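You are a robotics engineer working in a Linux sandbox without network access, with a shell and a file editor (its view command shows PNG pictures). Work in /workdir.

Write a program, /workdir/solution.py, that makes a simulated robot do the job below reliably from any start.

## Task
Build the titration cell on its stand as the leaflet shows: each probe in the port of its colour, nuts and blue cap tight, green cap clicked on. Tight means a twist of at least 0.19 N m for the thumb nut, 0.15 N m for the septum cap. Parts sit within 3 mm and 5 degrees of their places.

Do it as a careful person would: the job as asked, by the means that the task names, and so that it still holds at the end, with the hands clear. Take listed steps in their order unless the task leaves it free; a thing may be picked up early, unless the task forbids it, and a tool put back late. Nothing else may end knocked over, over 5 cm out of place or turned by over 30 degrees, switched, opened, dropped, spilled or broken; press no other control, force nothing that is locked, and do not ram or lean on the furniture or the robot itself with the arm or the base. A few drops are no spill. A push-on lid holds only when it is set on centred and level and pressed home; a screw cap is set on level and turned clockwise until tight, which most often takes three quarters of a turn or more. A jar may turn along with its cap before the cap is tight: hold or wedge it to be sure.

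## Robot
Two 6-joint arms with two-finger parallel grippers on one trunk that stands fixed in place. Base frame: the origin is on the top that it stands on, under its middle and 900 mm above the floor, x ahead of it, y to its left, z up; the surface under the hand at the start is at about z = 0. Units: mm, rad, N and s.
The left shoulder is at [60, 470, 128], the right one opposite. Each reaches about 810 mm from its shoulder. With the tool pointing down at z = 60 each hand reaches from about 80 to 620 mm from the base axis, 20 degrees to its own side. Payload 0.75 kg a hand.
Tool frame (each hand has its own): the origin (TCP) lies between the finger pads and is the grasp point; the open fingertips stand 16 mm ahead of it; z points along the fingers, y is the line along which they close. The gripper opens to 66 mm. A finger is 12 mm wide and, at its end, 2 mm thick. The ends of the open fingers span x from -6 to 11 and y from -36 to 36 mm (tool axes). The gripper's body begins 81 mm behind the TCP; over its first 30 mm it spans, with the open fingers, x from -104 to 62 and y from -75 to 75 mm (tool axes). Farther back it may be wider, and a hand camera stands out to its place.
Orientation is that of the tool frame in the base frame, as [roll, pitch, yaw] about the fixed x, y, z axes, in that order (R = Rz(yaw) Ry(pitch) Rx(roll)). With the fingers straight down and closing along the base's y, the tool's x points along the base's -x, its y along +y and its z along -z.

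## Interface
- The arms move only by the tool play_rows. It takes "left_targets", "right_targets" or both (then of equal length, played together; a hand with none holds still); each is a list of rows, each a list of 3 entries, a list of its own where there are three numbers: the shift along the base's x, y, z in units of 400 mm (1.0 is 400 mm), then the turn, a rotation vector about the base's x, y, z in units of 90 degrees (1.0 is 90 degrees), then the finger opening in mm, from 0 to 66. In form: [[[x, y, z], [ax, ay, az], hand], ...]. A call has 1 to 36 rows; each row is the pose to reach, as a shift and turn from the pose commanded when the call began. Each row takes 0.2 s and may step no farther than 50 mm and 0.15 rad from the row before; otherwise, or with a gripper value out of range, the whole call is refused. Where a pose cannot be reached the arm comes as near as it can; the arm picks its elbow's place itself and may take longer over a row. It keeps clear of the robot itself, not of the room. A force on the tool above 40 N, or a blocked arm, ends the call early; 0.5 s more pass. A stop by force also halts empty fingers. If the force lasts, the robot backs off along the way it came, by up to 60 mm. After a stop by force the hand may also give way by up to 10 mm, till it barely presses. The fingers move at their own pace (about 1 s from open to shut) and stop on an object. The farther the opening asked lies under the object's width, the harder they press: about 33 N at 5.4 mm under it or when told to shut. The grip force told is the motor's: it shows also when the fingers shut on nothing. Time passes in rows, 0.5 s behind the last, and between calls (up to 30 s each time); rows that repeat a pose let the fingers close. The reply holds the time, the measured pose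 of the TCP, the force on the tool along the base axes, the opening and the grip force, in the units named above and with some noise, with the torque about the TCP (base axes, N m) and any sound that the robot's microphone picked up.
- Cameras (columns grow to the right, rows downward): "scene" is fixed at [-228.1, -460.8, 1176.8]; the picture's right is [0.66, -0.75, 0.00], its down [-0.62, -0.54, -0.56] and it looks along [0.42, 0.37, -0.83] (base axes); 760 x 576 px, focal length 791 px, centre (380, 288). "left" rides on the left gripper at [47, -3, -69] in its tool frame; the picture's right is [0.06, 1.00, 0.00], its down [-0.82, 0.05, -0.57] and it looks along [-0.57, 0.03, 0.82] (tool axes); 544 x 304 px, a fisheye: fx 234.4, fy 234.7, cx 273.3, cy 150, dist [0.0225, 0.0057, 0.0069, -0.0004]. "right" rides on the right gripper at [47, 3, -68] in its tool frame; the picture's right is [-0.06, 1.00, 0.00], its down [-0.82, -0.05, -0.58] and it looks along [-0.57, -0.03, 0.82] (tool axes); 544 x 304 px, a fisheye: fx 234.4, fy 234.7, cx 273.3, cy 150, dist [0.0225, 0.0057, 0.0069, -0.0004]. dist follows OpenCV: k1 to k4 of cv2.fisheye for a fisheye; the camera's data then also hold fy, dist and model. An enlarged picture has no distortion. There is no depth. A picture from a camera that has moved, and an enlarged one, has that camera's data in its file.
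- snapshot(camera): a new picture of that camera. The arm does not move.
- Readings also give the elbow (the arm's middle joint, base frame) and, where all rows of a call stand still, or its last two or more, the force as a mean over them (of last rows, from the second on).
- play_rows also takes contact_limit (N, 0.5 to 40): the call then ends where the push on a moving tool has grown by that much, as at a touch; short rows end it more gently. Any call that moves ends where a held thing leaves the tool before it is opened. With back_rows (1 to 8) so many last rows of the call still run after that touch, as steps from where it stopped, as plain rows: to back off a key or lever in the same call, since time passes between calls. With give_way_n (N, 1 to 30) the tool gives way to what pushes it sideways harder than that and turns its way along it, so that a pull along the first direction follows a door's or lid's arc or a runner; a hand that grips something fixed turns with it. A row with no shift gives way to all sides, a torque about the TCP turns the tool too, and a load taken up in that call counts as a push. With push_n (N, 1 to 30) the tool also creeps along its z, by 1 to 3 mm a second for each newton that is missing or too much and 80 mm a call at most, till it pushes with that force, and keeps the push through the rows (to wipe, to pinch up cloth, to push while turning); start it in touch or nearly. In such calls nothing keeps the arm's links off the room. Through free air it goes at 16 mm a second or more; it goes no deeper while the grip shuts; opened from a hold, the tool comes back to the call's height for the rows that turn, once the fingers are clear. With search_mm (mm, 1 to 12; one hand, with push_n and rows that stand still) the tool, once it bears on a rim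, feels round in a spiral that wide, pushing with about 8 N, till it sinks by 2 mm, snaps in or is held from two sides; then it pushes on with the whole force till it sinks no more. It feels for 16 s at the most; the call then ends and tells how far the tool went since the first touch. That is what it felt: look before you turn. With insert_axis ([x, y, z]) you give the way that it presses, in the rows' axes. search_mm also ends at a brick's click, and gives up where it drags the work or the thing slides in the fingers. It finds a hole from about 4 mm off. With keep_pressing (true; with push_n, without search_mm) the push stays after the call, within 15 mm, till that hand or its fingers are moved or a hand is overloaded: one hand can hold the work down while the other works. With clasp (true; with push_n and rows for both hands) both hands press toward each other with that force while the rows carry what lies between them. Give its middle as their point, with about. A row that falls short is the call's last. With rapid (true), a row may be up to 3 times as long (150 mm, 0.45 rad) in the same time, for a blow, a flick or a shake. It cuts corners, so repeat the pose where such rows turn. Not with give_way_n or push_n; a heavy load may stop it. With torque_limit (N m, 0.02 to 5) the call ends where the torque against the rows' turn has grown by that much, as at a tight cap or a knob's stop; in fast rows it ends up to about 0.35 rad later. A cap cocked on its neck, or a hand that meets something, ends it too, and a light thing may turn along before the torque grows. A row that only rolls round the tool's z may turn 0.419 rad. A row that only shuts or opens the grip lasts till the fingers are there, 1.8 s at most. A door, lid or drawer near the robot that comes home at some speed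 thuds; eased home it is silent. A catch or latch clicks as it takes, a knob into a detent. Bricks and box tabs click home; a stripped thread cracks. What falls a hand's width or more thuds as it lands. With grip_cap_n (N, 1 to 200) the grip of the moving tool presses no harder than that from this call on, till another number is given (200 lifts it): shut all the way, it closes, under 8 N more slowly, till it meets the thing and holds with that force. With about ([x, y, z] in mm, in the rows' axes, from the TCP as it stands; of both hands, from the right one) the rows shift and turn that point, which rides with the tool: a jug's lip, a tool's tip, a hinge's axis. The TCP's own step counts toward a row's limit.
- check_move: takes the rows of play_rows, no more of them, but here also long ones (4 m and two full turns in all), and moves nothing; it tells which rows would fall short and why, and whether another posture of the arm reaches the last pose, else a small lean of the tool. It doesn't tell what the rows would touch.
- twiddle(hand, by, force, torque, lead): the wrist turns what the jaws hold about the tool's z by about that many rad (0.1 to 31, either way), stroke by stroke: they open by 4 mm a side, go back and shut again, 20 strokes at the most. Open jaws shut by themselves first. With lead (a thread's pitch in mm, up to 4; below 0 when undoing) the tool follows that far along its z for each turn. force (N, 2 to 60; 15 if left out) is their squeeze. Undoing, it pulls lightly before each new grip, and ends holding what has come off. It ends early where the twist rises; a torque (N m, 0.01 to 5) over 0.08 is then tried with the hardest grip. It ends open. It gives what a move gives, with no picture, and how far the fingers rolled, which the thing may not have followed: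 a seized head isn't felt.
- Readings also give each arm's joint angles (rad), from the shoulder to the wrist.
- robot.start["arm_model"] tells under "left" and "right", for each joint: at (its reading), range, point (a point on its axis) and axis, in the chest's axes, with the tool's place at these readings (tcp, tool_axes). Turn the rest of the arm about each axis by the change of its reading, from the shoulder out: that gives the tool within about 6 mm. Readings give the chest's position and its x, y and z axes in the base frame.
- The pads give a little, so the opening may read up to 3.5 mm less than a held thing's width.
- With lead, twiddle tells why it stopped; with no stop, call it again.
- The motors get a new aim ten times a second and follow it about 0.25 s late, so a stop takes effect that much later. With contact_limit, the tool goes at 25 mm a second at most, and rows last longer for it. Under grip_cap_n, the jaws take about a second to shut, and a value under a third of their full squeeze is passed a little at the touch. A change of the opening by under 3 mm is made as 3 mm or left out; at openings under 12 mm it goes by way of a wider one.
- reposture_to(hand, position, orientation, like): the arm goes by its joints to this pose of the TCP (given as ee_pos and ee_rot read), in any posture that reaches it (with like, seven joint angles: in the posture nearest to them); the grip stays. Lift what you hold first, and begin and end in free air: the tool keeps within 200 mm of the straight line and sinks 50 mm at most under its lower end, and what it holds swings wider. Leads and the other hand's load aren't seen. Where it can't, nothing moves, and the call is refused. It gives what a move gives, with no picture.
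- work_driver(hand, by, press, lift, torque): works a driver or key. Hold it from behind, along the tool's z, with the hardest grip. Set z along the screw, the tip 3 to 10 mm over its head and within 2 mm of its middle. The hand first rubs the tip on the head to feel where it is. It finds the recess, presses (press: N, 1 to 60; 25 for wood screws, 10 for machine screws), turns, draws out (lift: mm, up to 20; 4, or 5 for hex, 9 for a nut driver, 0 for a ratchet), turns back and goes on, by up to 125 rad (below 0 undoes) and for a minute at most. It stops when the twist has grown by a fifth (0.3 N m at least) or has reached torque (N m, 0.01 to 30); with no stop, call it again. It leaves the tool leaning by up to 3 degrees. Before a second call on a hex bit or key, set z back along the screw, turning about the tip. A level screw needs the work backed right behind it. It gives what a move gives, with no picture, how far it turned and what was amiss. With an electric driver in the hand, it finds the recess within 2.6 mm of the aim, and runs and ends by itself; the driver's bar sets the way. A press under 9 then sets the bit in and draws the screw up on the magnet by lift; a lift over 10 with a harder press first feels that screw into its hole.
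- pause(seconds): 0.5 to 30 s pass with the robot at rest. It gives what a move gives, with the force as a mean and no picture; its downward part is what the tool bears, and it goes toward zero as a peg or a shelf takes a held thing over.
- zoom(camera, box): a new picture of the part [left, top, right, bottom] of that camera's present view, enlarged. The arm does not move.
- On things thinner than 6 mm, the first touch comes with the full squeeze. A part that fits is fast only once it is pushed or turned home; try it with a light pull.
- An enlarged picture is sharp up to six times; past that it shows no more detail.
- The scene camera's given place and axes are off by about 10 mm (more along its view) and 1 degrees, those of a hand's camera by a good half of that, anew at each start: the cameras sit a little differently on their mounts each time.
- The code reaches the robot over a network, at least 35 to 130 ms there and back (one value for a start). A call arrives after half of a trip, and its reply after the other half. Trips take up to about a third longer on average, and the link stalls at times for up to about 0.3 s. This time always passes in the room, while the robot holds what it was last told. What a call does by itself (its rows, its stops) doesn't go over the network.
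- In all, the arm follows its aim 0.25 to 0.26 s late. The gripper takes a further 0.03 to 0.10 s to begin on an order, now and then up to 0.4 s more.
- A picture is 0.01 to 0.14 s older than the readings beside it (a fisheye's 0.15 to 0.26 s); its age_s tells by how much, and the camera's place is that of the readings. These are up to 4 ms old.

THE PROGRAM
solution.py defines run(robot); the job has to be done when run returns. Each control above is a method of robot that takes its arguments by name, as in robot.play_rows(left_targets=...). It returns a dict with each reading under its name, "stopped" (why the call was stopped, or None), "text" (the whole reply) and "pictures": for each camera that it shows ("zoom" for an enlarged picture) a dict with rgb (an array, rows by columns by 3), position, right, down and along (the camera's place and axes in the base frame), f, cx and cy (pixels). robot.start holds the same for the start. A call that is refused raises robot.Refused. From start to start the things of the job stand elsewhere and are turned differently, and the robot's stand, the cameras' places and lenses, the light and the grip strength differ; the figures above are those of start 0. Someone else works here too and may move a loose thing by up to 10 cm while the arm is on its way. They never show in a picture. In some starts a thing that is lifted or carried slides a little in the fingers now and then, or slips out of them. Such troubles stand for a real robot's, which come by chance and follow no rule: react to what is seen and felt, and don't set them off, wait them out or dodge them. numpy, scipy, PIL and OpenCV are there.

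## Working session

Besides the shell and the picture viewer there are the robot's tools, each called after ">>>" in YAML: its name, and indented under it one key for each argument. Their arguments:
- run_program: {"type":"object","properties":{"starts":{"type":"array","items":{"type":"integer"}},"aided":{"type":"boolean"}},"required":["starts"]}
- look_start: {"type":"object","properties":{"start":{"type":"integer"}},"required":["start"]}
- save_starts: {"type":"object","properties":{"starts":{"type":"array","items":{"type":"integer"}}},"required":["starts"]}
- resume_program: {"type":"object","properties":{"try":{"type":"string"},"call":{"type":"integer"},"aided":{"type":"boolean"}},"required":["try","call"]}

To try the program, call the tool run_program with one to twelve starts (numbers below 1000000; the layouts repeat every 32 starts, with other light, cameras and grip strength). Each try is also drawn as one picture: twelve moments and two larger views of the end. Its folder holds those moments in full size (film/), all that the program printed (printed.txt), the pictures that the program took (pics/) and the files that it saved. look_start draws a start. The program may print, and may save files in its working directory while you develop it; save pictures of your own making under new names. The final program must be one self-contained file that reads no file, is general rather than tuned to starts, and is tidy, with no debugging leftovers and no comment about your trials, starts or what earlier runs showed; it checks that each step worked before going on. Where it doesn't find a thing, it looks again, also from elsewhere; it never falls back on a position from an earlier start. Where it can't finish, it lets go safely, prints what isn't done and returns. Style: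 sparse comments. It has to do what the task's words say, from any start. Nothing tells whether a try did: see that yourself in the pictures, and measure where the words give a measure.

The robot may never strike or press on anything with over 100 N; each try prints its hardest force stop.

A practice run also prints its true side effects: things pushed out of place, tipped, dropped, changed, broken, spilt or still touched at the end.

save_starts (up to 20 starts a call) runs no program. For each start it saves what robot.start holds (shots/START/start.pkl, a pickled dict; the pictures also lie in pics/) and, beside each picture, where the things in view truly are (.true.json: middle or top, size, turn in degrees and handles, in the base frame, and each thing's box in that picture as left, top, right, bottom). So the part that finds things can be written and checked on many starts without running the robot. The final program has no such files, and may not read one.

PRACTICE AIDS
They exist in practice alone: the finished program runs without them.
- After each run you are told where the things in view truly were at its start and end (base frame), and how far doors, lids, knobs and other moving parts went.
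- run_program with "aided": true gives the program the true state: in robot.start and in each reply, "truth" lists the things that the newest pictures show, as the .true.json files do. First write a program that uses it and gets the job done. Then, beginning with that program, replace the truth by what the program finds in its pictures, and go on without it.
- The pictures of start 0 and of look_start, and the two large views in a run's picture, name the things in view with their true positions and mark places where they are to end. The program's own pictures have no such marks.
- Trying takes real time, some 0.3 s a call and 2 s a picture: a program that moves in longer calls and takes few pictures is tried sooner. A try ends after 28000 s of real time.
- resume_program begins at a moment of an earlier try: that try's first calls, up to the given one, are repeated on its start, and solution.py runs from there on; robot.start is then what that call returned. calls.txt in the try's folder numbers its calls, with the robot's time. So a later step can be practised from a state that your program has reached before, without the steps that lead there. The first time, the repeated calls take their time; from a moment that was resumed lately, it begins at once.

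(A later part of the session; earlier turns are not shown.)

```bash
cd /workdir; for r in 27 155 20 116; do echo == $r; grep -E "ADOPT|RIGHT|rests|trouble|LETGO|PICK|FIND" runs/043_start$r/log.txt | cut -c1-170; done; echo == 123;  grep -E "ADOPT|RIGHT|rests|trouble|LETGO|PICK|FIND" runs/043_start123/log.txt | cut -c1-150
```

```text
== 27
  5 ADOPT blue cap tilt 0 yaw 0 [ 502. -247.   11.] true [ 490. -236.   11.] tilt0 z[0.0, 21.0] est-true [ 12.2 -10.7  -0.4]
  5 ADOPT nut tilt 0 yaw 1 [ 231. -333.   10.] true [ 221. -319.   10.] tilt47 z[-8.0, 28.0] est-true [  9.7 -14.5   0. ]
  5    rests nut {0: 58, 47: 63, 90: 78, 180: 34}
  5 ADOPT nut tilt 90 yaw 176 [ 220. -194.   13.] true [ 208. -190.   12.] tilt90 z[-5.0, 29.0] est-true [12.  -3.8  1.2]
  6 ADOPT septum tilt 0 yaw -0 [ 337. -330.   11.] true [ 333. -335.   11.] tilt0 z[4.0, 18.0] est-true [ 4.2  4.6 -0. ]
  6 ADOPT nut tilt 0 yaw 0 [ 552. -400.    9.] true [ 548. -403.    9.] tilt0 z[0.0, 17.0] est-true [ 3.7  2.7 -0.5]
 17 ADOPT green cap tilt 0 yaw -0 [ 503. -351.    9.] true [ 501. -348.   10.] tilt0 z[0.0, 19.0] est-true [ 1.9 -3.4 -0.5]
 38 PICK nut right slope 0 [ 221. -319.   10.]
 41    rests nut {0: 69, 47: 90, 90: 31, 180: 45}
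 41 ADOPT nut tilt 47 yaw -178 [ 221. -319.   14.] true [ 221. -319.   10.] tilt47 z[-8.0, 28.0] est-true [-0.5  0.4  3.9]
 41 trouble the nut does not lie as it seemed to
 41 RIGHT nut 47 [ 221. -319.   14.]
 41 PICK nut right slope -18 [ 221. -319.   14.]
 43    rests nut {0: 60, 47: 66, 90: 53, 180: 39}
 45    rests nut {0: 63, 47: 71, 90: 56, 180: 41}
 51 LETGO [ 517.  -528.7   64.2] hand tilt 28 [-0.1   0.83  0.86 -0.05  1.93 -0.11]
 54 RIGHTED nut 0 [ 517. -529.    8.]
 54 PICK nut right slope 0 [ 517. -529.    8.]
 57    rests nut {0: 85, 47: 60, 90: 27, 180: 50}
 59    rests nut {0: 87, 47: 62, 90: 32, 180: 53}
 61 RIGHT nut 90 [ 211. -189.   13.]
 61 PICK nut right slope -12 [ 211. -189.   13.]
 64    rests nut {0: 55, 47: 49, 90: 88, 180: 32}
 66    rests nut {0: 55, 47: 48, 90: 89, 180: 33}
 72 LETGO [ 485.3 -637.1   62.3] hand tilt 38 [-0.19  0.79  1.01 -0.43  1.85 -0.72]
 75 RIGHTED nut 47 [ 484. -638.   13.]
 75 RIGHT nut 47 [ 484. -638.   13.]
 75 PICK nut right slope -18 [ 484. -638.   13.]
 78    rests nut {0: 70, 47: 76, 90: 32, 180: 44}
 80    rests nut {0: 54, 47: 63, 90: 30, 180: 37}
 85 LETGO [ 483.1 -640.1   63.4] hand tilt 28 [-0.36  0.82  0.9  -0.05  1.91 -0.1 ]
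 88 RIGHTED nut 0 [ 484. -640.    8.]
 88 PICK nut right slope 0 [ 484. -640.    8.]
== 155
  6    rests blue cap {0: 73, 90: 73}
  6 ADOPT blue cap tilt 90 yaw -36 [ 513. -230.   16.] true [ 490. -236.   11.] tilt0 z[0.0, 21.0] est-true [22.9  6.   4.6]
  6    rests nut {0: 71, 47: 78, 90: 70, 180: 48}
  6 ADOPT nut tilt 47 yaw 120 [ 236. -183.   13.] true [ 208. -190.   12.] tilt90 z[-5.0, 29.0] est-true [27.9  6.9  0.8]
  7 ADOPT septum tilt 0 yaw -0 [ 344. -326.   11.] true [ 333. -335.   11.] tilt0 z[4.0, 18.0] est-true [10.6  8.6 -0. ]
  7 ADOPT nut tilt 0 yaw 0 [ 559. -393.    8.] true [ 548. -403.    9.] tilt0 z[0.0, 17.0] est-true [10.6 10.4 -0.5]
 18 ADOPT green cap tilt 0 yaw 0 [ 507. -355.    9.] true [ 501. -348.   10.] tilt0 z[0.0, 19.0] est-true [ 6.4 -6.6 -0.5]
 20    rests nut {0: 74, 47: 86, 90: 70, 180: 45}
 20 ADOPT nut tilt 47 yaw 166 [ 227. -317.   14.] true [ 221. -319.   10.] tilt47 z[-8.0, 28.0] est-true [6.2 1.7 3.8]
 26    rests nut {0: 39, 47: 55, 90: 78, 180: 15}
 26 ADOPT nut tilt 90 yaw -179 [ 213. -193.   15.] true [ 208. -190.   12.] tilt90 z[-5.0, 29.0] est-true [ 4.7 -3.2  2.6]
 65 RIGHT blue cap 90 [ 490. -233.   15.]
 65 PICK blue cap right slope -36 [ 490. -233.   15.]
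 67    rests blue cap {0: 3, 90: 0}
 68    rests blue cap {0: 3, 90: 0}
 69    rests blue cap {0: 1, 90: 0}
 70 FIND blue cap
 71 ADOPT blue cap tilt 0 yaw -0 [ 516. -181.   11.] true [ 512. -180.   11.] tilt0 z[0.0, 21.0] est-true [ 4.3 -1.  -0.4]
 71 trouble the blue cap was not where it had been
 71 PICK blue cap right slope 0 [ 516. -181.   11.]
 74    rests blue cap {0: 88, 90: 23}
 78 RIGHT nut 90 [ 212. -190.   11.]
 78 PICK nut right slope -18 [ 212. -190.   11.]
 80    rests nut {0: 54, 47: 44, 90: 89, 180: 27}
 82    rests nut {0: 50, 47: 42, 90: 89, 180: 22}
 89 LETGO [ 517.  -526.3   60.5] hand tilt 39 [ 0.07  0.82  0.97 -0.45  1.87 -0.74]
 92 RIGHTED nut 47 [ 515. -528.   13.]
 92 RIGHT nut 47 [ 515. -528.   13.]
 92 PICK nut right slope -18 [ 515. -528.   13.]
 95    rests nut {0: 59, 47: 78, 90: 31, 180: 33}
 97    rests nut {0: 63, 47: 63, 90: 29, 180: 39}
102 LETGO [ 517.7 -529.2   62.3] hand tilt 28 [-0.1   0.84  0.85 -0.05  1.93 -0.11]
105 RIGHTED nut 0 [ 518. -529.    8.]
105 PICK nut right slope 0 [ 518. -529.    8.]
112 RIGHT nut 47 [ 222. -318.   12.]
112 PICK nut right slope -18 [ 222. -318.   12.]
115    rests nut {0: 56, 47: 86, 90: 40, 180: 33}
117    rests nut {0: 56, 47: 86, 90: 43, 180: 35}
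123 LETGO [ 482.8 -639.7   61.9] hand tilt 28 [-0.41  0.17  1.97  0.12  0.52 -0.23]
126 RIGHTED nut 0 [ 484. -638.    8.]
126 PICK nut right slope 0 [ 484. -638.    8.]
129    rests nut {0: 88, 47: 57, 90: 22, 180: 49}
131    rests nut {0: 84, 47: 61, 90: 27, 180: 33}
== 20
  7 ADOPT blue cap tilt 0 yaw -0 [380. 167.  11.] true [364. 156.  11.] tilt0 z[0.0, 21.0] est-true [15.6 11.3 -0.4]
  7 ADOPT green cap tilt 0 yaw 0 [519. 166.  13.] true [503. 157.  14.] tilt0 z[4.0, 23.0] est-true [15.9  8.9 -0.5]
  7 ADOPT nut tilt 0 yaw 0 [ 490. -134.    8.] true [ 479. -141.    9.] tilt0 z[0.0, 17.0] est-true [11.5  6.9 -0.5]
  7    rests nut {0: 79, 47: 67, 90: 63, 180: 48}
  7 ADOPT nut tilt 0 yaw -0 [620. 138.  10.] true [604. 130.  13.] tilt0 z[4.0, 21.0] est-true [16.2  7.8 -2.6]
  8 ADOPT septum tilt 0 yaw 0 [426.  15.   9.] true [412.  10.   8.] tilt58 z[-7.0, 23.0] est-true [13.9  5.   0.5]
  8 ADOPT nut tilt 0 yaw -0 [622. 326.   8.] true [601. 325.   9.] tilt0 z[0.0, 17.0] est-true [20.5  0.8 -0.5]
 40 PICK septum right slope 0 [416.   7.   8.]
 43    rests septum {0: 81, 58: 92, 90: 54}
 43 ADOPT septum tilt 58 yaw -82 [416.   8.  10.] true [412.  10.   8.] tilt58 z[-7.0, 23.0] est-true [ 4.  -1.8  1.9]
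 43 trouble the septum does not lie as it seemed to
 43 RIGHT septum 58 [416.   8.  10.]
 43 PICK septum right slope -24 [416.   8.  10.]
 45    rests septum {0: 86, 58: 92, 90: 59}
 47    rests septum {0: 74, 58: 92, 90: 61}
 53 LETGO [ 515.8 -527.9   60. ] hand tilt 34 [ 0.    0.85  0.89 -0.3   1.92 -0.55]
 56 RIGHTED septum 0 [ 516. -528.    7.]
 56 PICK septum right slope 0 [ 516. -528.    7.]
== 116
  7 ADOPT blue cap tilt 0 yaw -0 [367. 138.  11.] true [364. 156.  11.] tilt0 z[0.0, 21.0] est-true [  3.4 -17.6  -0.4]
  7 ADOPT green cap tilt 0 yaw -0 [507. 139.  13.] true [503. 157.  14.] tilt0 z[4.0, 23.0] est-true [  3.9 -18.3  -0.5]
  7 ADOPT nut tilt 0 yaw -0 [ 481. -161.    8.] true [ 479. -141.    9.] tilt0 z[0.0, 17.0] est-true [  2.2 -20.2  -0.5]
  7 ADOPT nut tilt 0 yaw -0 [606. 306.   8.] true [601. 325.   9.] tilt0 z[0.0, 17.0] est-true [  4.9 -18.9  -0.5]
  7 ADOPT nut tilt 0 yaw 0 [607. 112.  10.] true [604. 130.  13.] tilt0 z[4.0, 21.0] est-true [  3.5 -17.5  -2.5]
  8 ADOPT septum tilt 0 yaw -0 [428. -22.   9.] true [412.  10.   8.] tilt58 z[-7.0, 23.0] est-true [ 16.3 -32.1   0.8]
 40 PICK septum right slope 0 [417.   5.   7.]
 43    rests septum {0: 53, 58: 92, 90: 92}
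 43 ADOPT septum tilt 90 yaw -87 [416.   7.  11.] true [412.  10.   8.] tilt58 z[-7.0, 23.0] est-true [ 4.2 -3.   3.1]
 43 trouble the septum does not lie as it seemed to
 43 RIGHT septum 90 [416.   7.  11.]
 43 PICK septum right slope -30 [416.   7.  11.]
 46    rests septum {0: 83, 58: 92, 90: 86}
 46 ADOPT septum tilt 58 yaw -89 [417.   4.  12.] true [412.  10.   8.] tilt58 z[-7.0, 23.0] est-true [ 4.8 -5.8  3.5]
 46 trouble the septum does not lie as it seemed to
 46 RIGHT septum 58 [417.   4.  12.]
 46 PICK septum right slope -24 [417.   4.  12.]
 48 ADOPT septum tilt 0 yaw 0 [416.   4.   8.] true [412.  10.   8.] tilt58 z[-7.0, 23.0] est-true [ 4.5 -6.5  0.4]
 48 trouble the septum does not lie as it seemed to
 48 PICK septum right slope 12 [416.   4.   8.]
== 123
  5    rests nut {0: 80, 47: 82, 90: 85, 180: 43}
  5 ADOPT nut tilt 90 yaw 164 [ 230. -316.   14.] true [ 221. -319.   10.] tilt47 z[-8.0, 28.0] est-true [8.6 3.1 4.3]
  5    rests nut {0: 67, 47: 68, 90: 72, 180: 33}
  5 ADOPT nut tilt 90 yaw 177 [ 223. -187.   13.] true [ 208. -190.   12.] tilt90 z[-5.0, 29.0] est-true [14.7  3.   1.2]
  6 ADOPT septum tilt 0 yaw 0 [ 343. -339.   11.] true [ 333. -335.   11.] tilt0 z[4.0, 18.0] est-true [10.3 -3.7 -0. ]
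  7    rests nut {0: 52, 47: 60, 90: 83, 180: 36}
  7 ADOPT nut tilt 90 yaw 180 [ 219. -189.   13.] true [ 208. -190.   12.] tilt90 z[-5.0, 29.0] est-true [11.4  1.   1.2]
 17 ADOPT blue cap tilt 0 yaw 0 [ 503. -235.   11.] true [ 490. -236.   11.] tilt0 z[0.0, 21.0] est-true [12.9  0.8 -0.4]
 17 ADOPT green cap tilt 0 yaw -0 [ 514. -347.    9.] true [ 501. -348.   10.] tilt0 z[0.0, 19.0] est-true [12.6  1.2 -0.5]
 19 ADOPT nut tilt 0 yaw 0 [ 560. -401.    8.] true [ 548. -403.    9.] tilt0 z[0.0, 17.0] est-true [11.7  2.  -0.5]
 38 RIGHT nut 90 [ 226. -319.   12.]
 38 PICK nut right slope -30 [ 226. -319.   12.]
 41    rests nut {0: 78, 47: 79, 90: 40, 180: 51}
 41 ADOPT nut tilt 47 yaw 179 [ 223. -318.   14.] true [ 221. -319.   10.] tilt47 z[-8.0, 28.0] est-true [2.  1.4 3.7]
 41 trouble the nut does not lie as it seemed to
 41 RIGHT nut 47 [ 223. -318.   14.]
 41 PICK nut right slope -18 [ 223. -318.   14.]
 43    rests nut {0: 69, 47: 73, 90: 43, 180: 38}
 45    rests nut {0: 65, 47: 66, 90: 51, 180: 43}
 52 LETGO [ 516.2 -527.1   64.2] hand tilt 28 [-0.1   0.83  0.87 -0.05  1.92 -0.11]
 55 RIGHTED nut 0 [ 516. -526.    8.]
 55 PICK nut right slope 0 [ 516. -526.    8.]
 60    rests nut {0: 86, 47: 65, 90: 33, 180: 37}
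 62 RIGHT nut 90 [ 213. -190.   13.]
 62 PICK nut right slope -18 [ 213. -190.   13.]
 65    rests nut {0: 51, 47: 42, 90: 89, 180: 25}
 67    rests nut {0: 55, 47: 51, 90: 88, 180: 35}
 73 LETGO [ 486.7 -638.1   60.9] hand tilt 40 [-0.18  0.82  0.97 -0.45  1.88 -0.72]
 76 RIGHTED nut 47 [ 485. -639.   13.]
 76 RIGHT nut 47 [ 485. -639.   13.]
 76 PICK nut right slope -18 [ 485. -639.   13.]
 79    rests nut {0: 62, 47: 73, 90: 31, 180: 35}
 81    rests nut {0: 61, 47: 67, 90: 33, 180: 34}
 86 LETGO [ 483.4 -640.7   62.2] hand tilt 28 [-0.36  0.82  0.89 -0.05  1.91 -0.1 ]
 89 RIGHTED nut 0 [ 483. -641.    8.]
 89 PICK nut right slope 0 [ 483. -641.    8.]
```

```bash
cd /workdir; ls; wc -l src/*; cat src/35_world.py
```

```text
__pycache__
dev
mont.py
pics
runs
shots
solution.py
src
start0
tmp
    96 src/00_geom.py
   162 src/10_shapes.py
    90 src/15_parts.py
   172 src/20_vision.py
   130 src/25_robot.py
    89 src/30_belief.py
   409 src/35_world.py
   206 src/40_arm.py
   590 src/45_plan.py
   576 src/50_job.py
     9 src/90_run.py
  2529 total
class Limb:
    """An arm's true pose: its readings, the offsets and sag of its joints, and what these leave over."""
    DOUBT = np.r_[np.array([1.3, 1.3, 1.3, 2, 2, 2]) * DEG, 0, .002, .004, .01, .01, 0]
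    SLOP = spread(.25, .25, 1.2, 1.2)

    def __init__(self, belief, side):
        self.side, self.errors, self.width = side, np.zeros(12), 66.0
        belief.enrol(self, 12)
        belief.blend(self.index, np.zeros((12, Belief.SIZE)), self.DOUBT)
        self.read(np.zeros(6))
        self.tool = Frame(belief, self, sigma=self.SLOP)
        self.mount = Frame(belief, self.tool)
        self.last_look = None

    def read(self, q):
        self.q, self.load = q, gravity_load(chain(self.side, q))
        self.nudge(0)

    def nudge(self, change):
        self.errors = self.errors + change
        self.angles = self.q + self.errors[:6] + self.errors[6:] * self.load
        self.frames = chain(self.side, self.angles)
        self.T = self.frames[-1]

    def jacobian(self):
        J, twists = GROUND.jacobian(), joint_twists(self.frames)
        J[:, self.index] = np.hstack([twists, twists * self.load])
        return J

    def as_read(self, angles):
        return angles - self.errors[:6] - self.errors[6:] * gravity_load(chain(self.side, angles))

    def allows(self, angles, spare=SPARE):
        if angles is None:
            return False
        q = (angles - self.errors[:6]) * (SIDES[self.side], 1, 1, 1, 1, 1)
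        return (q > LOWEST + spare).all() and (q < HIGHEST - spare).all()

    def age(self):
        """What a picture told of the leftover error fades as the arm moves away."""
        if self.last_look is not None:
            moved = pose_miss(self.last_look, self.T)
            keep = np.exp(-(norm(moved[3:]) + 200 * norm(moved[:3]) + 1) / 600)
            self.tool.local = exp(log(self.tool.local) * keep)
            self.tool.loosen(self.SLOP * np.sqrt(1 - keep ** 2), keep)
        self.last_look = self.T

    def bodies(self):
        return [(UPPER_ARM, self.frames[1]), (FOREARM, self.frames[2]), (HAND, self.tool.T)]


class Thing(Frame):
    def __init__(self, belief, kind):
        super().__init__(belief)
        self.kind, self.tilt = kind, 0
        self.known, self.snapped, self.credit = False, False, 0
        self.origin, self.haunts = None, {}
        self.votes = np.zeros(TELLTALES[kind][0]) if kind in TELLTALES else np.array([np.inf, 0])

    @property
    def shape(self):
        return TOPPLED[self.kind][self.tilt] if self.tilt else SHAPES[self.kind]

    @property
    def certainty(self):
        """How much more speaks for its believed turn than for one that looks alike."""
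        return self.votes[0] - self.votes[1:].max()

    @property
    def fitted(self):
        return isinstance(self.parent, Thing) and self.parent.kind != "rack"

    @property
    def held(self):
        return self.parent is not GROUND and not isinstance(self.parent, Thing)

    @property
    def middle(self):
        return carry(self.T, self.shape.middle)

    @property
    def base(self):
        """The lowest of the things that carry it."""
        return self.parent.base if isinstance(self.parent, Thing) else self

    def unsettle(self):
        """Allows for its having been nudged."""
        lift = .02 if self.parent is GROUND else 1
        self.loosen(spread(4 * lift, 5 * (self.shape.turn > 0), 5, 2.5 * lift))


LEAFLET_LEAN = 30 * DEG
LEAFLET = Shape([Solid([(x, y, z) for x in (-213, 213)
                        for y, z in ((-4, 0), (150, 267), (157, 265), (195, 0))])])
# How dark the leaflet is printed, in squares of 17 mm.
LEAFLET_PRINT = np.array([list(row) for row in (
    "244544444443311111111110 233444344443322111221111 211243124422244113431232 "
    "111212343224413334314511 135423675225423555324521 256523444335424656424521 "
    "333323234423334455433321 322242114521254224642211 237411231212322253213411 "
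    "136411452125732397225511 135311452356654676424521 322231221344455556522311 "
    "321251011521112234542111 113111015940011126874101 115210015851001017984000 "
    "013211025651000017774000 114431112321111123333111 ").split()], np.float32)
TABLE = np.array([(x, y, 0.0) for x in range(60, 900, 160) for y in range(-640, 641, 160)])

# Round stand-ins by which the large things are found before their turn is known.
BLOBS = {kind: Shape([drum(radius, 0, height, .1, colour)]) for kind, radius, height, colour in
         (("stand", 92, 30, BEIGE), ("rack", 130, 4, GREY), ("head", 60, 14, GREY))}
BLOBS["glass"] = glass_shape(GREEN * 7)
LOADED_RACK = Shape(SHAPES["rack"].solids, [SHAPES[kind].edges + np.outer(np.eye(6)[0], slot)
                                            for kind, slot in SLOTS.items()], 2 * np.pi)
# The rack's flat mat hides nothing.
OCCLUDERS = SHAPES | {"rack": Shape(SHAPES["rack"].solids[1:])}
# How much of its outline a thing has to show to be found.
NEEDED = dict.fromkeys(SHAPES, .72) | {"stand": .55, "rack": .62, "head": .65, "glass": .48}
COVERS = {"centring ring": "glass", "glass": "seal ring", "cross": "seal ring", "septum": "blue cap"}
Find = namedtuple("Find", "score match T tilt doubt")


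class World:
    """Where everything is, as far as the pictures have shown."""

    def __init__(self):
        self.belief = Belief()
        self.limbs = {side: Limb(self.belief, side) for side in SIDES}
        self.scene, self.camera = Frame(self.belief), Frame(self.belief)
        self.things = [Thing(self.belief, kind) for kind in SHAPES for _ in range(3 if kind == "nut" else 1)]
        self.leaflet, self.leaflet_score = None, 0.0
        self.balance, self.picture, self.source = {}, None, None

    def __getitem__(self, kind):
        return next(thing for thing in self.things if thing.kind == kind)

    def group(self, thing):
        return [other for other in self.things if other is thing or other.rides_on(thing)]

    def declare(self, thing, known):
        for member in self.group(thing):
            member.known, member.credit = known, 1

    def marker(self, thing):
        """What a thing is best known by: the stand hides under its head."""
        return self["head"] if self["head"].fitted and thing is self["stand"] else thing

    def fixtures(self):
        out = [(MAST, np.eye(4))] + [(FOOT, pose(shoulder(side) * (1, 1, 0))) for side in SIDES]
        return out + ([] if self.leaflet is None else [(LEAFLET, self.leaflet)])

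    def take_in(self, source, data):
        """Makes a picture the present one."""
        first = source not in self.balance
        if first:
            self.balance[source] = balance_of(data["rgb"])
        self.picture, self.source = Picture(data, self.balance[source]), source
        stated = self.picture.stated
        if source == "scene":
            if first:
                self.scene.reset(GROUND, stated, np.r_[np.full(3, .7 * DEG), 8, 8, 13])
            self.camera.reset(self.scene, np.eye(4), np.r_[np.full(3, 1e-4), .1, .1, .5])
            return
        limb = self.limbs[source]
        if first:
            limb.stated_mount = inv(chain(source, limb.q)[-1]) @ stated
            limb.mount.reset(limb.tool, limb.stated_mount, np.r_[np.full(3, .4 * DEG), 4.5, 4, 7.5])
        limb.read(follow(source, limb.q, stated @ inv(limb.stated_mount)))
        limb.age()
        self.camera.reset(limb.mount, np.eye(4), np.r_[np.full(3, 3e-4), .05, .05, .05])

    def blockers(self, thing):
        out = [(shape, T, 8) for shape, T in self.fixtures()]
        for side, limb in self.limbs.items():
            own = side == self.source
            out += [(shape, T, 8) for shape, T in limb.bodies()[:1 if own else 3]]
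            out.append((finger_shapes(round(limb.width)), limb.tool.T, .5 if own else 3))
        out += [(OCCLUDERS[other.kind], other.T, -.5 if other.parent is thing or thing.parent is other else 1)
                for other in self.things if other.known and other is not thing
                and (thing.kind, other.kind) != ("cross", "glass")]
        back = inv(self.camera.T)
        return [(shape, back @ T, grow) for shape, T, grow in out]

    def match(self, frame, shape, blockers, doubt=0.0):
        T, J = self.belief.relate(self.camera, frame)
        return Match(self.picture, shape, T, J @ self.belief.P @ J.T + np.diag(np.ones(6) * doubt ** 2), blockers)

    def accept(self, frame, match):
        T, J = self.belief.relate(self.camera, frame)
        offset = log(inv(T) @ match.guess)
        floor = .08 + .25 * T[2, 3] / match.picture.f
        blur = np.linalg.inv(np.eye(6) + match.info * spread(.15, .1, floor, floor) ** 2)
        pull = (match.info + match.prior) @ match.twist + match.info @ offset
        self.belief.correct(J, blur @ match.info, blur @ pull)

    def see_fingers(self):
        limb = self.limbs[self.source]
        match = self.match(limb.tool, fingertips(limb.width), [])
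        if match.score > .78 and match.surprise < 30:
            self.accept(limb.tool, match)
        return match

    def track(self, thing):
        """Looks for a known thing where it is believed to be; a loose one that is missing there loses credit."""
        match = self.match(thing, self.looks(thing), self.blockers(thing))
        vague = np.sqrt(np.diag(match.spread)[3:].sum()) > 15
        needed = NEEDED[thing.kind] - (0 if thing.kind == "glass" else .08 if vague or match.shape.reverse > 0 else .17)
        match.seen = match.score > needed and match.surprise < 30 and match.shown > (.4 if vague else .15)
        match.missed = not match.seen and match.shown > .4
        if match.seen:
            self.accept(thing, match)
            thing.credit = np.clip(thing.credit + (match.shown > .4), 0, 3)
            self.vote(thing)
        elif match.shown > .7 and match.score < needed - .1 and thing.parent is GROUND and len(self.group(thing)) == 1:
            thing.credit -= 1
        return match

    def vote(self, thing):
        """Weighs the turns in which a thing looks alike, and turns it round if another has more for it."""
        if thing.certainty > 3 or thing.held:
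            return
        count, marks = TELLTALES[thing.kind]
        turns = [rot(EZ * 2 * np.pi * k / count) for k in range(count)]
        T, blockers = inv(self.camera.T) @ thing.T, self.blockers(thing)
        doubt = np.diag(spread(.2, 1.5, 2, 1) ** 2)
        matches = [Match(self.picture, marks, T @ turn, doubt, blockers) for turn in turns]
        thing.votes += [(match.score - .3) * match.shown for match in matches]
        best = thing.votes.argmax()
        if best:
            thing.base.reset(GROUND, thing.base.T @ turns[best], spread(.15, 3, 6, .2))
            thing.votes = np.roll(thing.votes, -best)

    def track_all(self):
        """Tracks the things that show most clearly first."""
        known = [thing for thing in self.things if thing.known and self.looks(thing)]
        return {thing: self.track(thing) for thing in sorted(
            known, key=lambda t: (t.kind in ("stand", "glass", "cross"), -t.shape.radius))}

    def looks(self, thing):
        """The shape by which a thing is tracked in the present picture, or None where it shows too poorly."""
        near, cover = self.source != "scene", COVERS.get(thing.kind)
        if cover and thing.fitted and self[cover].fitted:
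            return None
        if thing.fitted and thing.kind in PROBE_TOPS:
            return PROBE_TOPS[thing.kind]
        if thing.kind not in ("glass", "cross") or thing.parent is GROUND and not near:
            return thing.shape
        if not near or thing.held:
            return None
        if thing.kind == "glass":
            return GLASS_FLOOR if thing.fitted and self["cross"].parent is not GROUND else GLASS_RIM
        return CROSS_TOP if thing.fitted else CROSS_NEAR

    def ground_at(self, thing, place):
        """Height at which a thing rests at a place, and the doubt of its pose there."""
        rack, size = self["rack"], thing.shape.width / 2
        if rack.known and thing is not rack:
            outside = (abs(carry(inv(rack.T), place)[:2]) - (125, 110)).max()
            if outside < -size - 10:
                return 4.0, spread(.3, 0, 0, .3)
            if outside < size + 10:
                return 2.0, spread(min(8, 110 / size), 0, 0, 2)
        return 0.0, spread(.15, 0, 0, .2)

    def scan(self, shape, cells, reach, step):
        """Poses on the table, within reach of the cells, at which the picture looks most like the shape."""
        picture, back, found = self.picture, inv(self.camera.T), []
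        side = np.arange(-reach, reach + step / 2, step)
        shifts = np.stack(np.meshgrid(side, side, [0]), -1).reshape(-1, 3)
        for cell in cells:
            middle = cell + EZ * shape.middle[2]
            slides = picture.pixel(carry(back, middle + shifts))
            if not (picture.inside(slides).any() and 60 < carry(back, middle)[2] < picture.f * shape.radius / 6):
                continue
            slides = (slides - picture.pixel(carry(back, middle))).astype(np.float32)
            for yaw in np.arange(0, shape.turn + 1e-3, 2 * step / shape.radius):
                T = back @ pose(cell, EZ * yaw)
                points, normals, colours = shape.outline(inv(T)[:3, 3], 24 + int(shape.radius / 4))
                uv, normals, scale = picture.project(T, points, normals)
                uv = uv.astype(np.float32)[:, None] + slides
                score = picture.support(uv, normals, colours, max(1, .6 * step * np.median(scale)))
                score = score.mean(0).reshape(len(side), -1)
                peaks = np.flatnonzero((score == cv2.dilate(score, np.ones((7, 7)))) & (score > .2))
                found += [(score.flat[i], cell + shifts[i], yaw) for i in peaks]
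        return [entry[1:] for entry in sorted(found, key=lambda entry: -entry[0])[:200]]

    def is_free(self, thing, place):
        """Whether the thing could stand there without being inside another."""
        height = 1.5 if thing.shape.width > 70 else 8
        points = place + np.vstack([circle(.3 * thing.shape.width, height, n=6), height * EZ])
        others = [(t.shape, t.T) for t in self.things if t.known and t is not thing] + self.fixtures()
        return not any(norm(carry(T, shape.middle) - place) < shape.radius + thing.shape.radius
                       and shape.distance(carry(inv(T), points)).min() < 0 for shape, T in others)

    def discover(self, thing, cells=TABLE):
        """Searches the present picture for a thing whose place is not known."""
        marker = self.marker(thing)
        offset = inv(thing.T) @ marker.T
        shape = LOADED_RACK if thing.kind == "rack" else SHAPES[marker.kind]
        blockers, back = self.blockers(thing), inv(self.camera.T)
        step, reach = np.clip(shape.radius / 6, 2.8, 7.5), 80
        probes = shape.surface(8)[thin(len(shape.surface(8)), 30)]

        def best(found, count):
            return list(islice(((place, yaw) for place, yaw in found if self.is_free(marker, place) and in_view(
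                self.picture, back @ pose(place, EZ * yaw), probes, blockers).mean() > .4), count))

        blob = BLOBS.get(marker.kind)
        found = self.scan(blob or shape, cells + EZ * offset[2, 3], reach, blob.radius / 5 if blob else step)
        if blob and shape.turn:
            found = self.scan(shape, [place for place, _ in best(found, 3)], blob.radius / 2.5, step)
        find = self.best_find(thing, shape, best(found, 6), step * .7)
        if find:
            self.adopt(thing, find)
        return bool(find)

    def best_find(self, thing, shape, places, side):
        """The best match of a thing, upright or toppled, within about side of one of the places; or None."""
        kind, blockers, back = self.marker(thing).kind, self.blockers(thing), inv(self.camera.T)

        def suppose(shape, place, yaw, tilt=0):
            height, doubt = self.ground_at(thing, place)
            T = pose(place + EZ * height, EZ * yaw)
            ray = inv(back @ T)[:3, 3] * .02
            wide = np.diag((doubt + spread(1, (12 if tilt else 5) * (shape.turn > 0), side, 1)) ** 2)
            wide[3:, 3:] += np.outer(ray, ray)
            match = Match(self.picture, shape, back @ T, wide, blockers)
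            likely = (match.score and match.surprise < 40 and norm(match.twist[:2]) < 20 * DEG
                      and (kind not in ("nut", "centring ring") or match.is_black()))
            score = match.score * min(1, match.shown + (.5 if kind in BLOBS else .3)) - .08 * (tilt > 0)
            return Find(score * likely, match, T, tilt, doubt)

        finds = [suppose(shape, *place) for place in places]
        if not any(find.score > .88 for find in finds):
            finds += [suppose(shape, place, yaw, tilt) for tilt, shape in TOPPLED.get(kind, {}).items()
                      for place, _ in places[:3] for yaw in np.arange(0, shape.turn + 1e-3, 33 * DEG)]
        return max((find for find in finds if find.score > NEEDED[kind]), key=lambda find: find.score, default=None)

    def adopt(self, thing, find):
        marker, thing.tilt = self.marker(thing), find.tilt
        doubt = find.doubt + spread(0, 15 * (thing.shape.turn > 0), 80, 0)
        thing.reset(GROUND, find.T @ inv(marker.T) @ thing.T, doubt)
        self.accept(marker, find.match)
        if thing.kind == "rack":
            for kind, slot in SLOTS.items():
                if self[kind].parent is GROUND:
                    self[kind].reset(thing, pose(slot), spread(1, 0, 1, .3))
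                    self[kind].haunts[thing] = pose(slot)
        self.declare(thing, True)
        if marker.kind in TELLTALES:
            marker.votes[:] = 0
            self.vote(marker)

    def reconsider(self, thing):
        """Tells whether the present picture shows a small part to lie otherwise than believed, and takes that in."""
        if thing.kind not in TOPPLED or thing.parent is not GROUND:
            return False
        find = self.best_find(thing, SHAPES[thing.kind], [(thing.middle * (1, 1, 0), 0)], 2.5)
        if not find or find.tilt == thing.tilt and not (
                thing.shape.turn and abs(yaw_of(inv(thing.T) @ self.camera.T @ find.match.T)) > 25 * DEG):
            return False
        self.adopt(thing, find)
        return True

    def discover_all(self, credit=0):
        """Searches for the leaflet, and for the things that are unknown or have less than that credit."""
        self.find_leaflet()
        for thing in self.things:
            if thing.parent is GROUND and thing.kind not in SLOTS and not (thing.known and thing.credit >= credit):
                self.discover(thing)

    def is_surveyed(self):
        return self.leaflet is not None and all(t.known and t.credit > 1 and t.certainty > .4 for t in self.things)

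    def recover(self, thing, guesses, doubt):
        """Searches the present picture for a missing thing in some likely poses, each given with its parent."""
        def suppose(guess):
            thing.reset(*guess, doubt)
            return self.match(thing, self.looks(thing) or thing.shape, self.blockers(thing))

        last = thing.parent, thing.local
        found = [(match.score - match.surprise / 300, guess) for guess in guesses for match in [suppose(guess)]
                 if match.score > NEEDED[thing.kind] - .08 and match.shown > .3 and match.surprise < 30]
        if found:
            self.accept(thing, suppose(max(found, key=lambda entry: entry[0])[1]))
            self.declare(thing, True)
        else:
            thing.reset(*last, doubt)
        return bool(found)

    def find_leaflet(self):
        """Slides the leaflet's print over planes that lean as it does. Later pictures count for more."""
        picture, back = self.picture, inv(self.camera.T)
        self.leaflet_score = max(self.leaflet_score - .01, .53)
        rows, columns = LEAFLET_PRINT.shape
        across, up = np.meshgrid(np.arange(-700, 700, 8.67), (rows - np.arange(rows)) * 17.46)
        for yaw, depth in product(np.radians([a + b for a in (-90, 90) for b in range(-24, 25, 3)]),
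                                  range(-900, 900, 8)):
            T = rot(EZ * yaw) @ pose(EY * depth)
            if not 150 < T[0, 3] < 900 or inv(back @ T)[:3, 3] @ (0, -np.cos(LEAFLET_LEAN), .5) < 100:
                continue
            points = np.stack([across, up * np.sin(LEAFLET_LEAN), up * np.cos(LEAFLET_LEAN)], -1)
            uv = picture.pixel(carry(back @ T, points))
            dark = -picture.sample(uv, int(np.clip(np.log2(12 * picture.f / norm((back @ T)[:3, 3])), 0, 4))).sum(-1)
            dark = np.maximum(dark - np.percentile(dark, 30), 0) ** .5
            for half in (0, 1):
                score = cv2.matchTemplate(dark[:, half::2].copy(), LEAFLET_PRINT ** .5, cv2.TM_CCOEFF_NORMED)[0]
                if score.max() > self.leaflet_score:
                    middle = across[0, half::2][score.argmax():][:columns].mean()
                    self.leaflet, self.leaflet_score = T @ pose(EX * middle), score.max()
```

```bash
cd /workdir; cat src/30_belief.py; cat dev/build.py; cat dev/right.py 2>/dev/null || find . -name right.py
```

```text
# ---------------------------------------------------------------- what is believed

def spread(tilt=0.0, yaw=0.0, side=0.0, up=0.0):
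    return np.array([tilt * DEG, tilt * DEG, yaw * DEG, side, side, up])


class Belief:
    """One Kalman filter over the errors of the arms, the cameras and the places of all things."""
    SIZE = 200

    def __init__(self):
        self.P = np.zeros((self.SIZE, self.SIZE))
        self.members, self.used = [], 0

    def enrol(self, member, size):
        member.index = slice(self.used, self.used + size)
        self.used += size
        self.members.append(member)

    def relate(self, frame, thing):
        """The thing's pose in the frame, and how its error (own axes) hangs on the state."""
        T = thing.T
        J = adjoint(inv(T)) @ (thing.jacobian() - frame.jacobian())
        return inv(frame.T) @ T, J

    def correct(self, J, info, pull):
        """Takes in a measure of J x, in information form."""
        PJ = self.P @ J.T
        mix = np.linalg.inv(np.eye(len(J)) + info @ J @ PJ)
        change = PJ @ mix @ pull
        self.P -= PJ @ mix @ info @ PJ.T
        # Large corrections leave errors of second order behind.
        self.P = (self.P + self.P.T) / 2 + np.diag((.04 * change) ** 2)
        for member in self.members:
            member.nudge(change[member.index])

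    def blend(self, index, rows, sigma=0.0):
        """Replaces the errors at index by rows @ state plus fresh noise."""
        self.P[index] = rows @ self.P
        self.P[:, index] = self.P @ rows.T
        self.P[index, index] += np.diag(np.ones(len(rows)) * sigma ** 2)


class Ground:
    T, base = np.eye(4), None

    def jacobian(self):
        return np.zeros((6, Belief.SIZE))


GROUND = Ground()


class Frame:
    """An uncertain pose relative to a parent."""

    def __init__(self, belief, parent=GROUND, local=np.eye(4), sigma=0.0):
        self.belief = belief
        belief.enrol(self, 6)
        self.reset(parent, local, sigma)

    @property
    def T(self):
        return self.parent.T @ self.local

    def jacobian(self):
        J = self.parent.jacobian()
        J[:, self.index] += adjoint(self.T)
        return J

    def nudge(self, change):
        self.local = self.local @ exp(change)

    def loosen(self, sigma, keep=1.0):
        self.belief.blend(self.index, np.eye(Belief.SIZE)[self.index] * keep, sigma)

    def reset(self, parent, local, sigma):
        self.parent, self.local = parent, local
        self.loosen(sigma, 0.0)

    def attach(self, parent):
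        self.local, J = self.belief.relate(parent, self)
        self.belief.blend(self.index, J)
        self.parent = parent

    def rides_on(self, frame):
        return self.parent is frame or isinstance(self.parent, Frame) and self.parent.rides_on(frame)


"""usage: build.py [extra dev files or python statements...]   (none: the clean program)"""
import sys,glob
parts=[open(f).read().strip('\n') for f in sorted(glob.glob('/workdir/src/[0-9]*.py'))]+[open('/workdir/dev/'+f).read() if f.endswith('.py') else f for f in sys.argv[1:]]
open('/workdir/solution.py','w').write('\n\n\n'.join(parts)+'\n')
def _verify(J,th):
    def step():
        J.need(th)
        plan=next(p for hold in (HOLDS[th.kind],HOLDS[th.kind].cramped(th.shape)) for p in plan_picks(J.world,th,th.T,hold))
        J.approach(J.arms[plan.side],th,plan); J.arms[plan.side].withdraw()
        return True
    J.persist(step,6)
def _build(J):
    for th in J.world.things:
        c=[u for u in J.robot.start['truth']+D.truth if NAMES.get(u['name'])==th.kind and norm(th.middle-u['centre'])<15]
        if th.kind in TOPPLED and (th.tilt or not th.known or any(u['tilt']>30 for u in c)):
            try: _verify(J,th)
            except Trouble as t: print('failed',th.kind,t)
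    J.todo=[]
Job.build=_build
```

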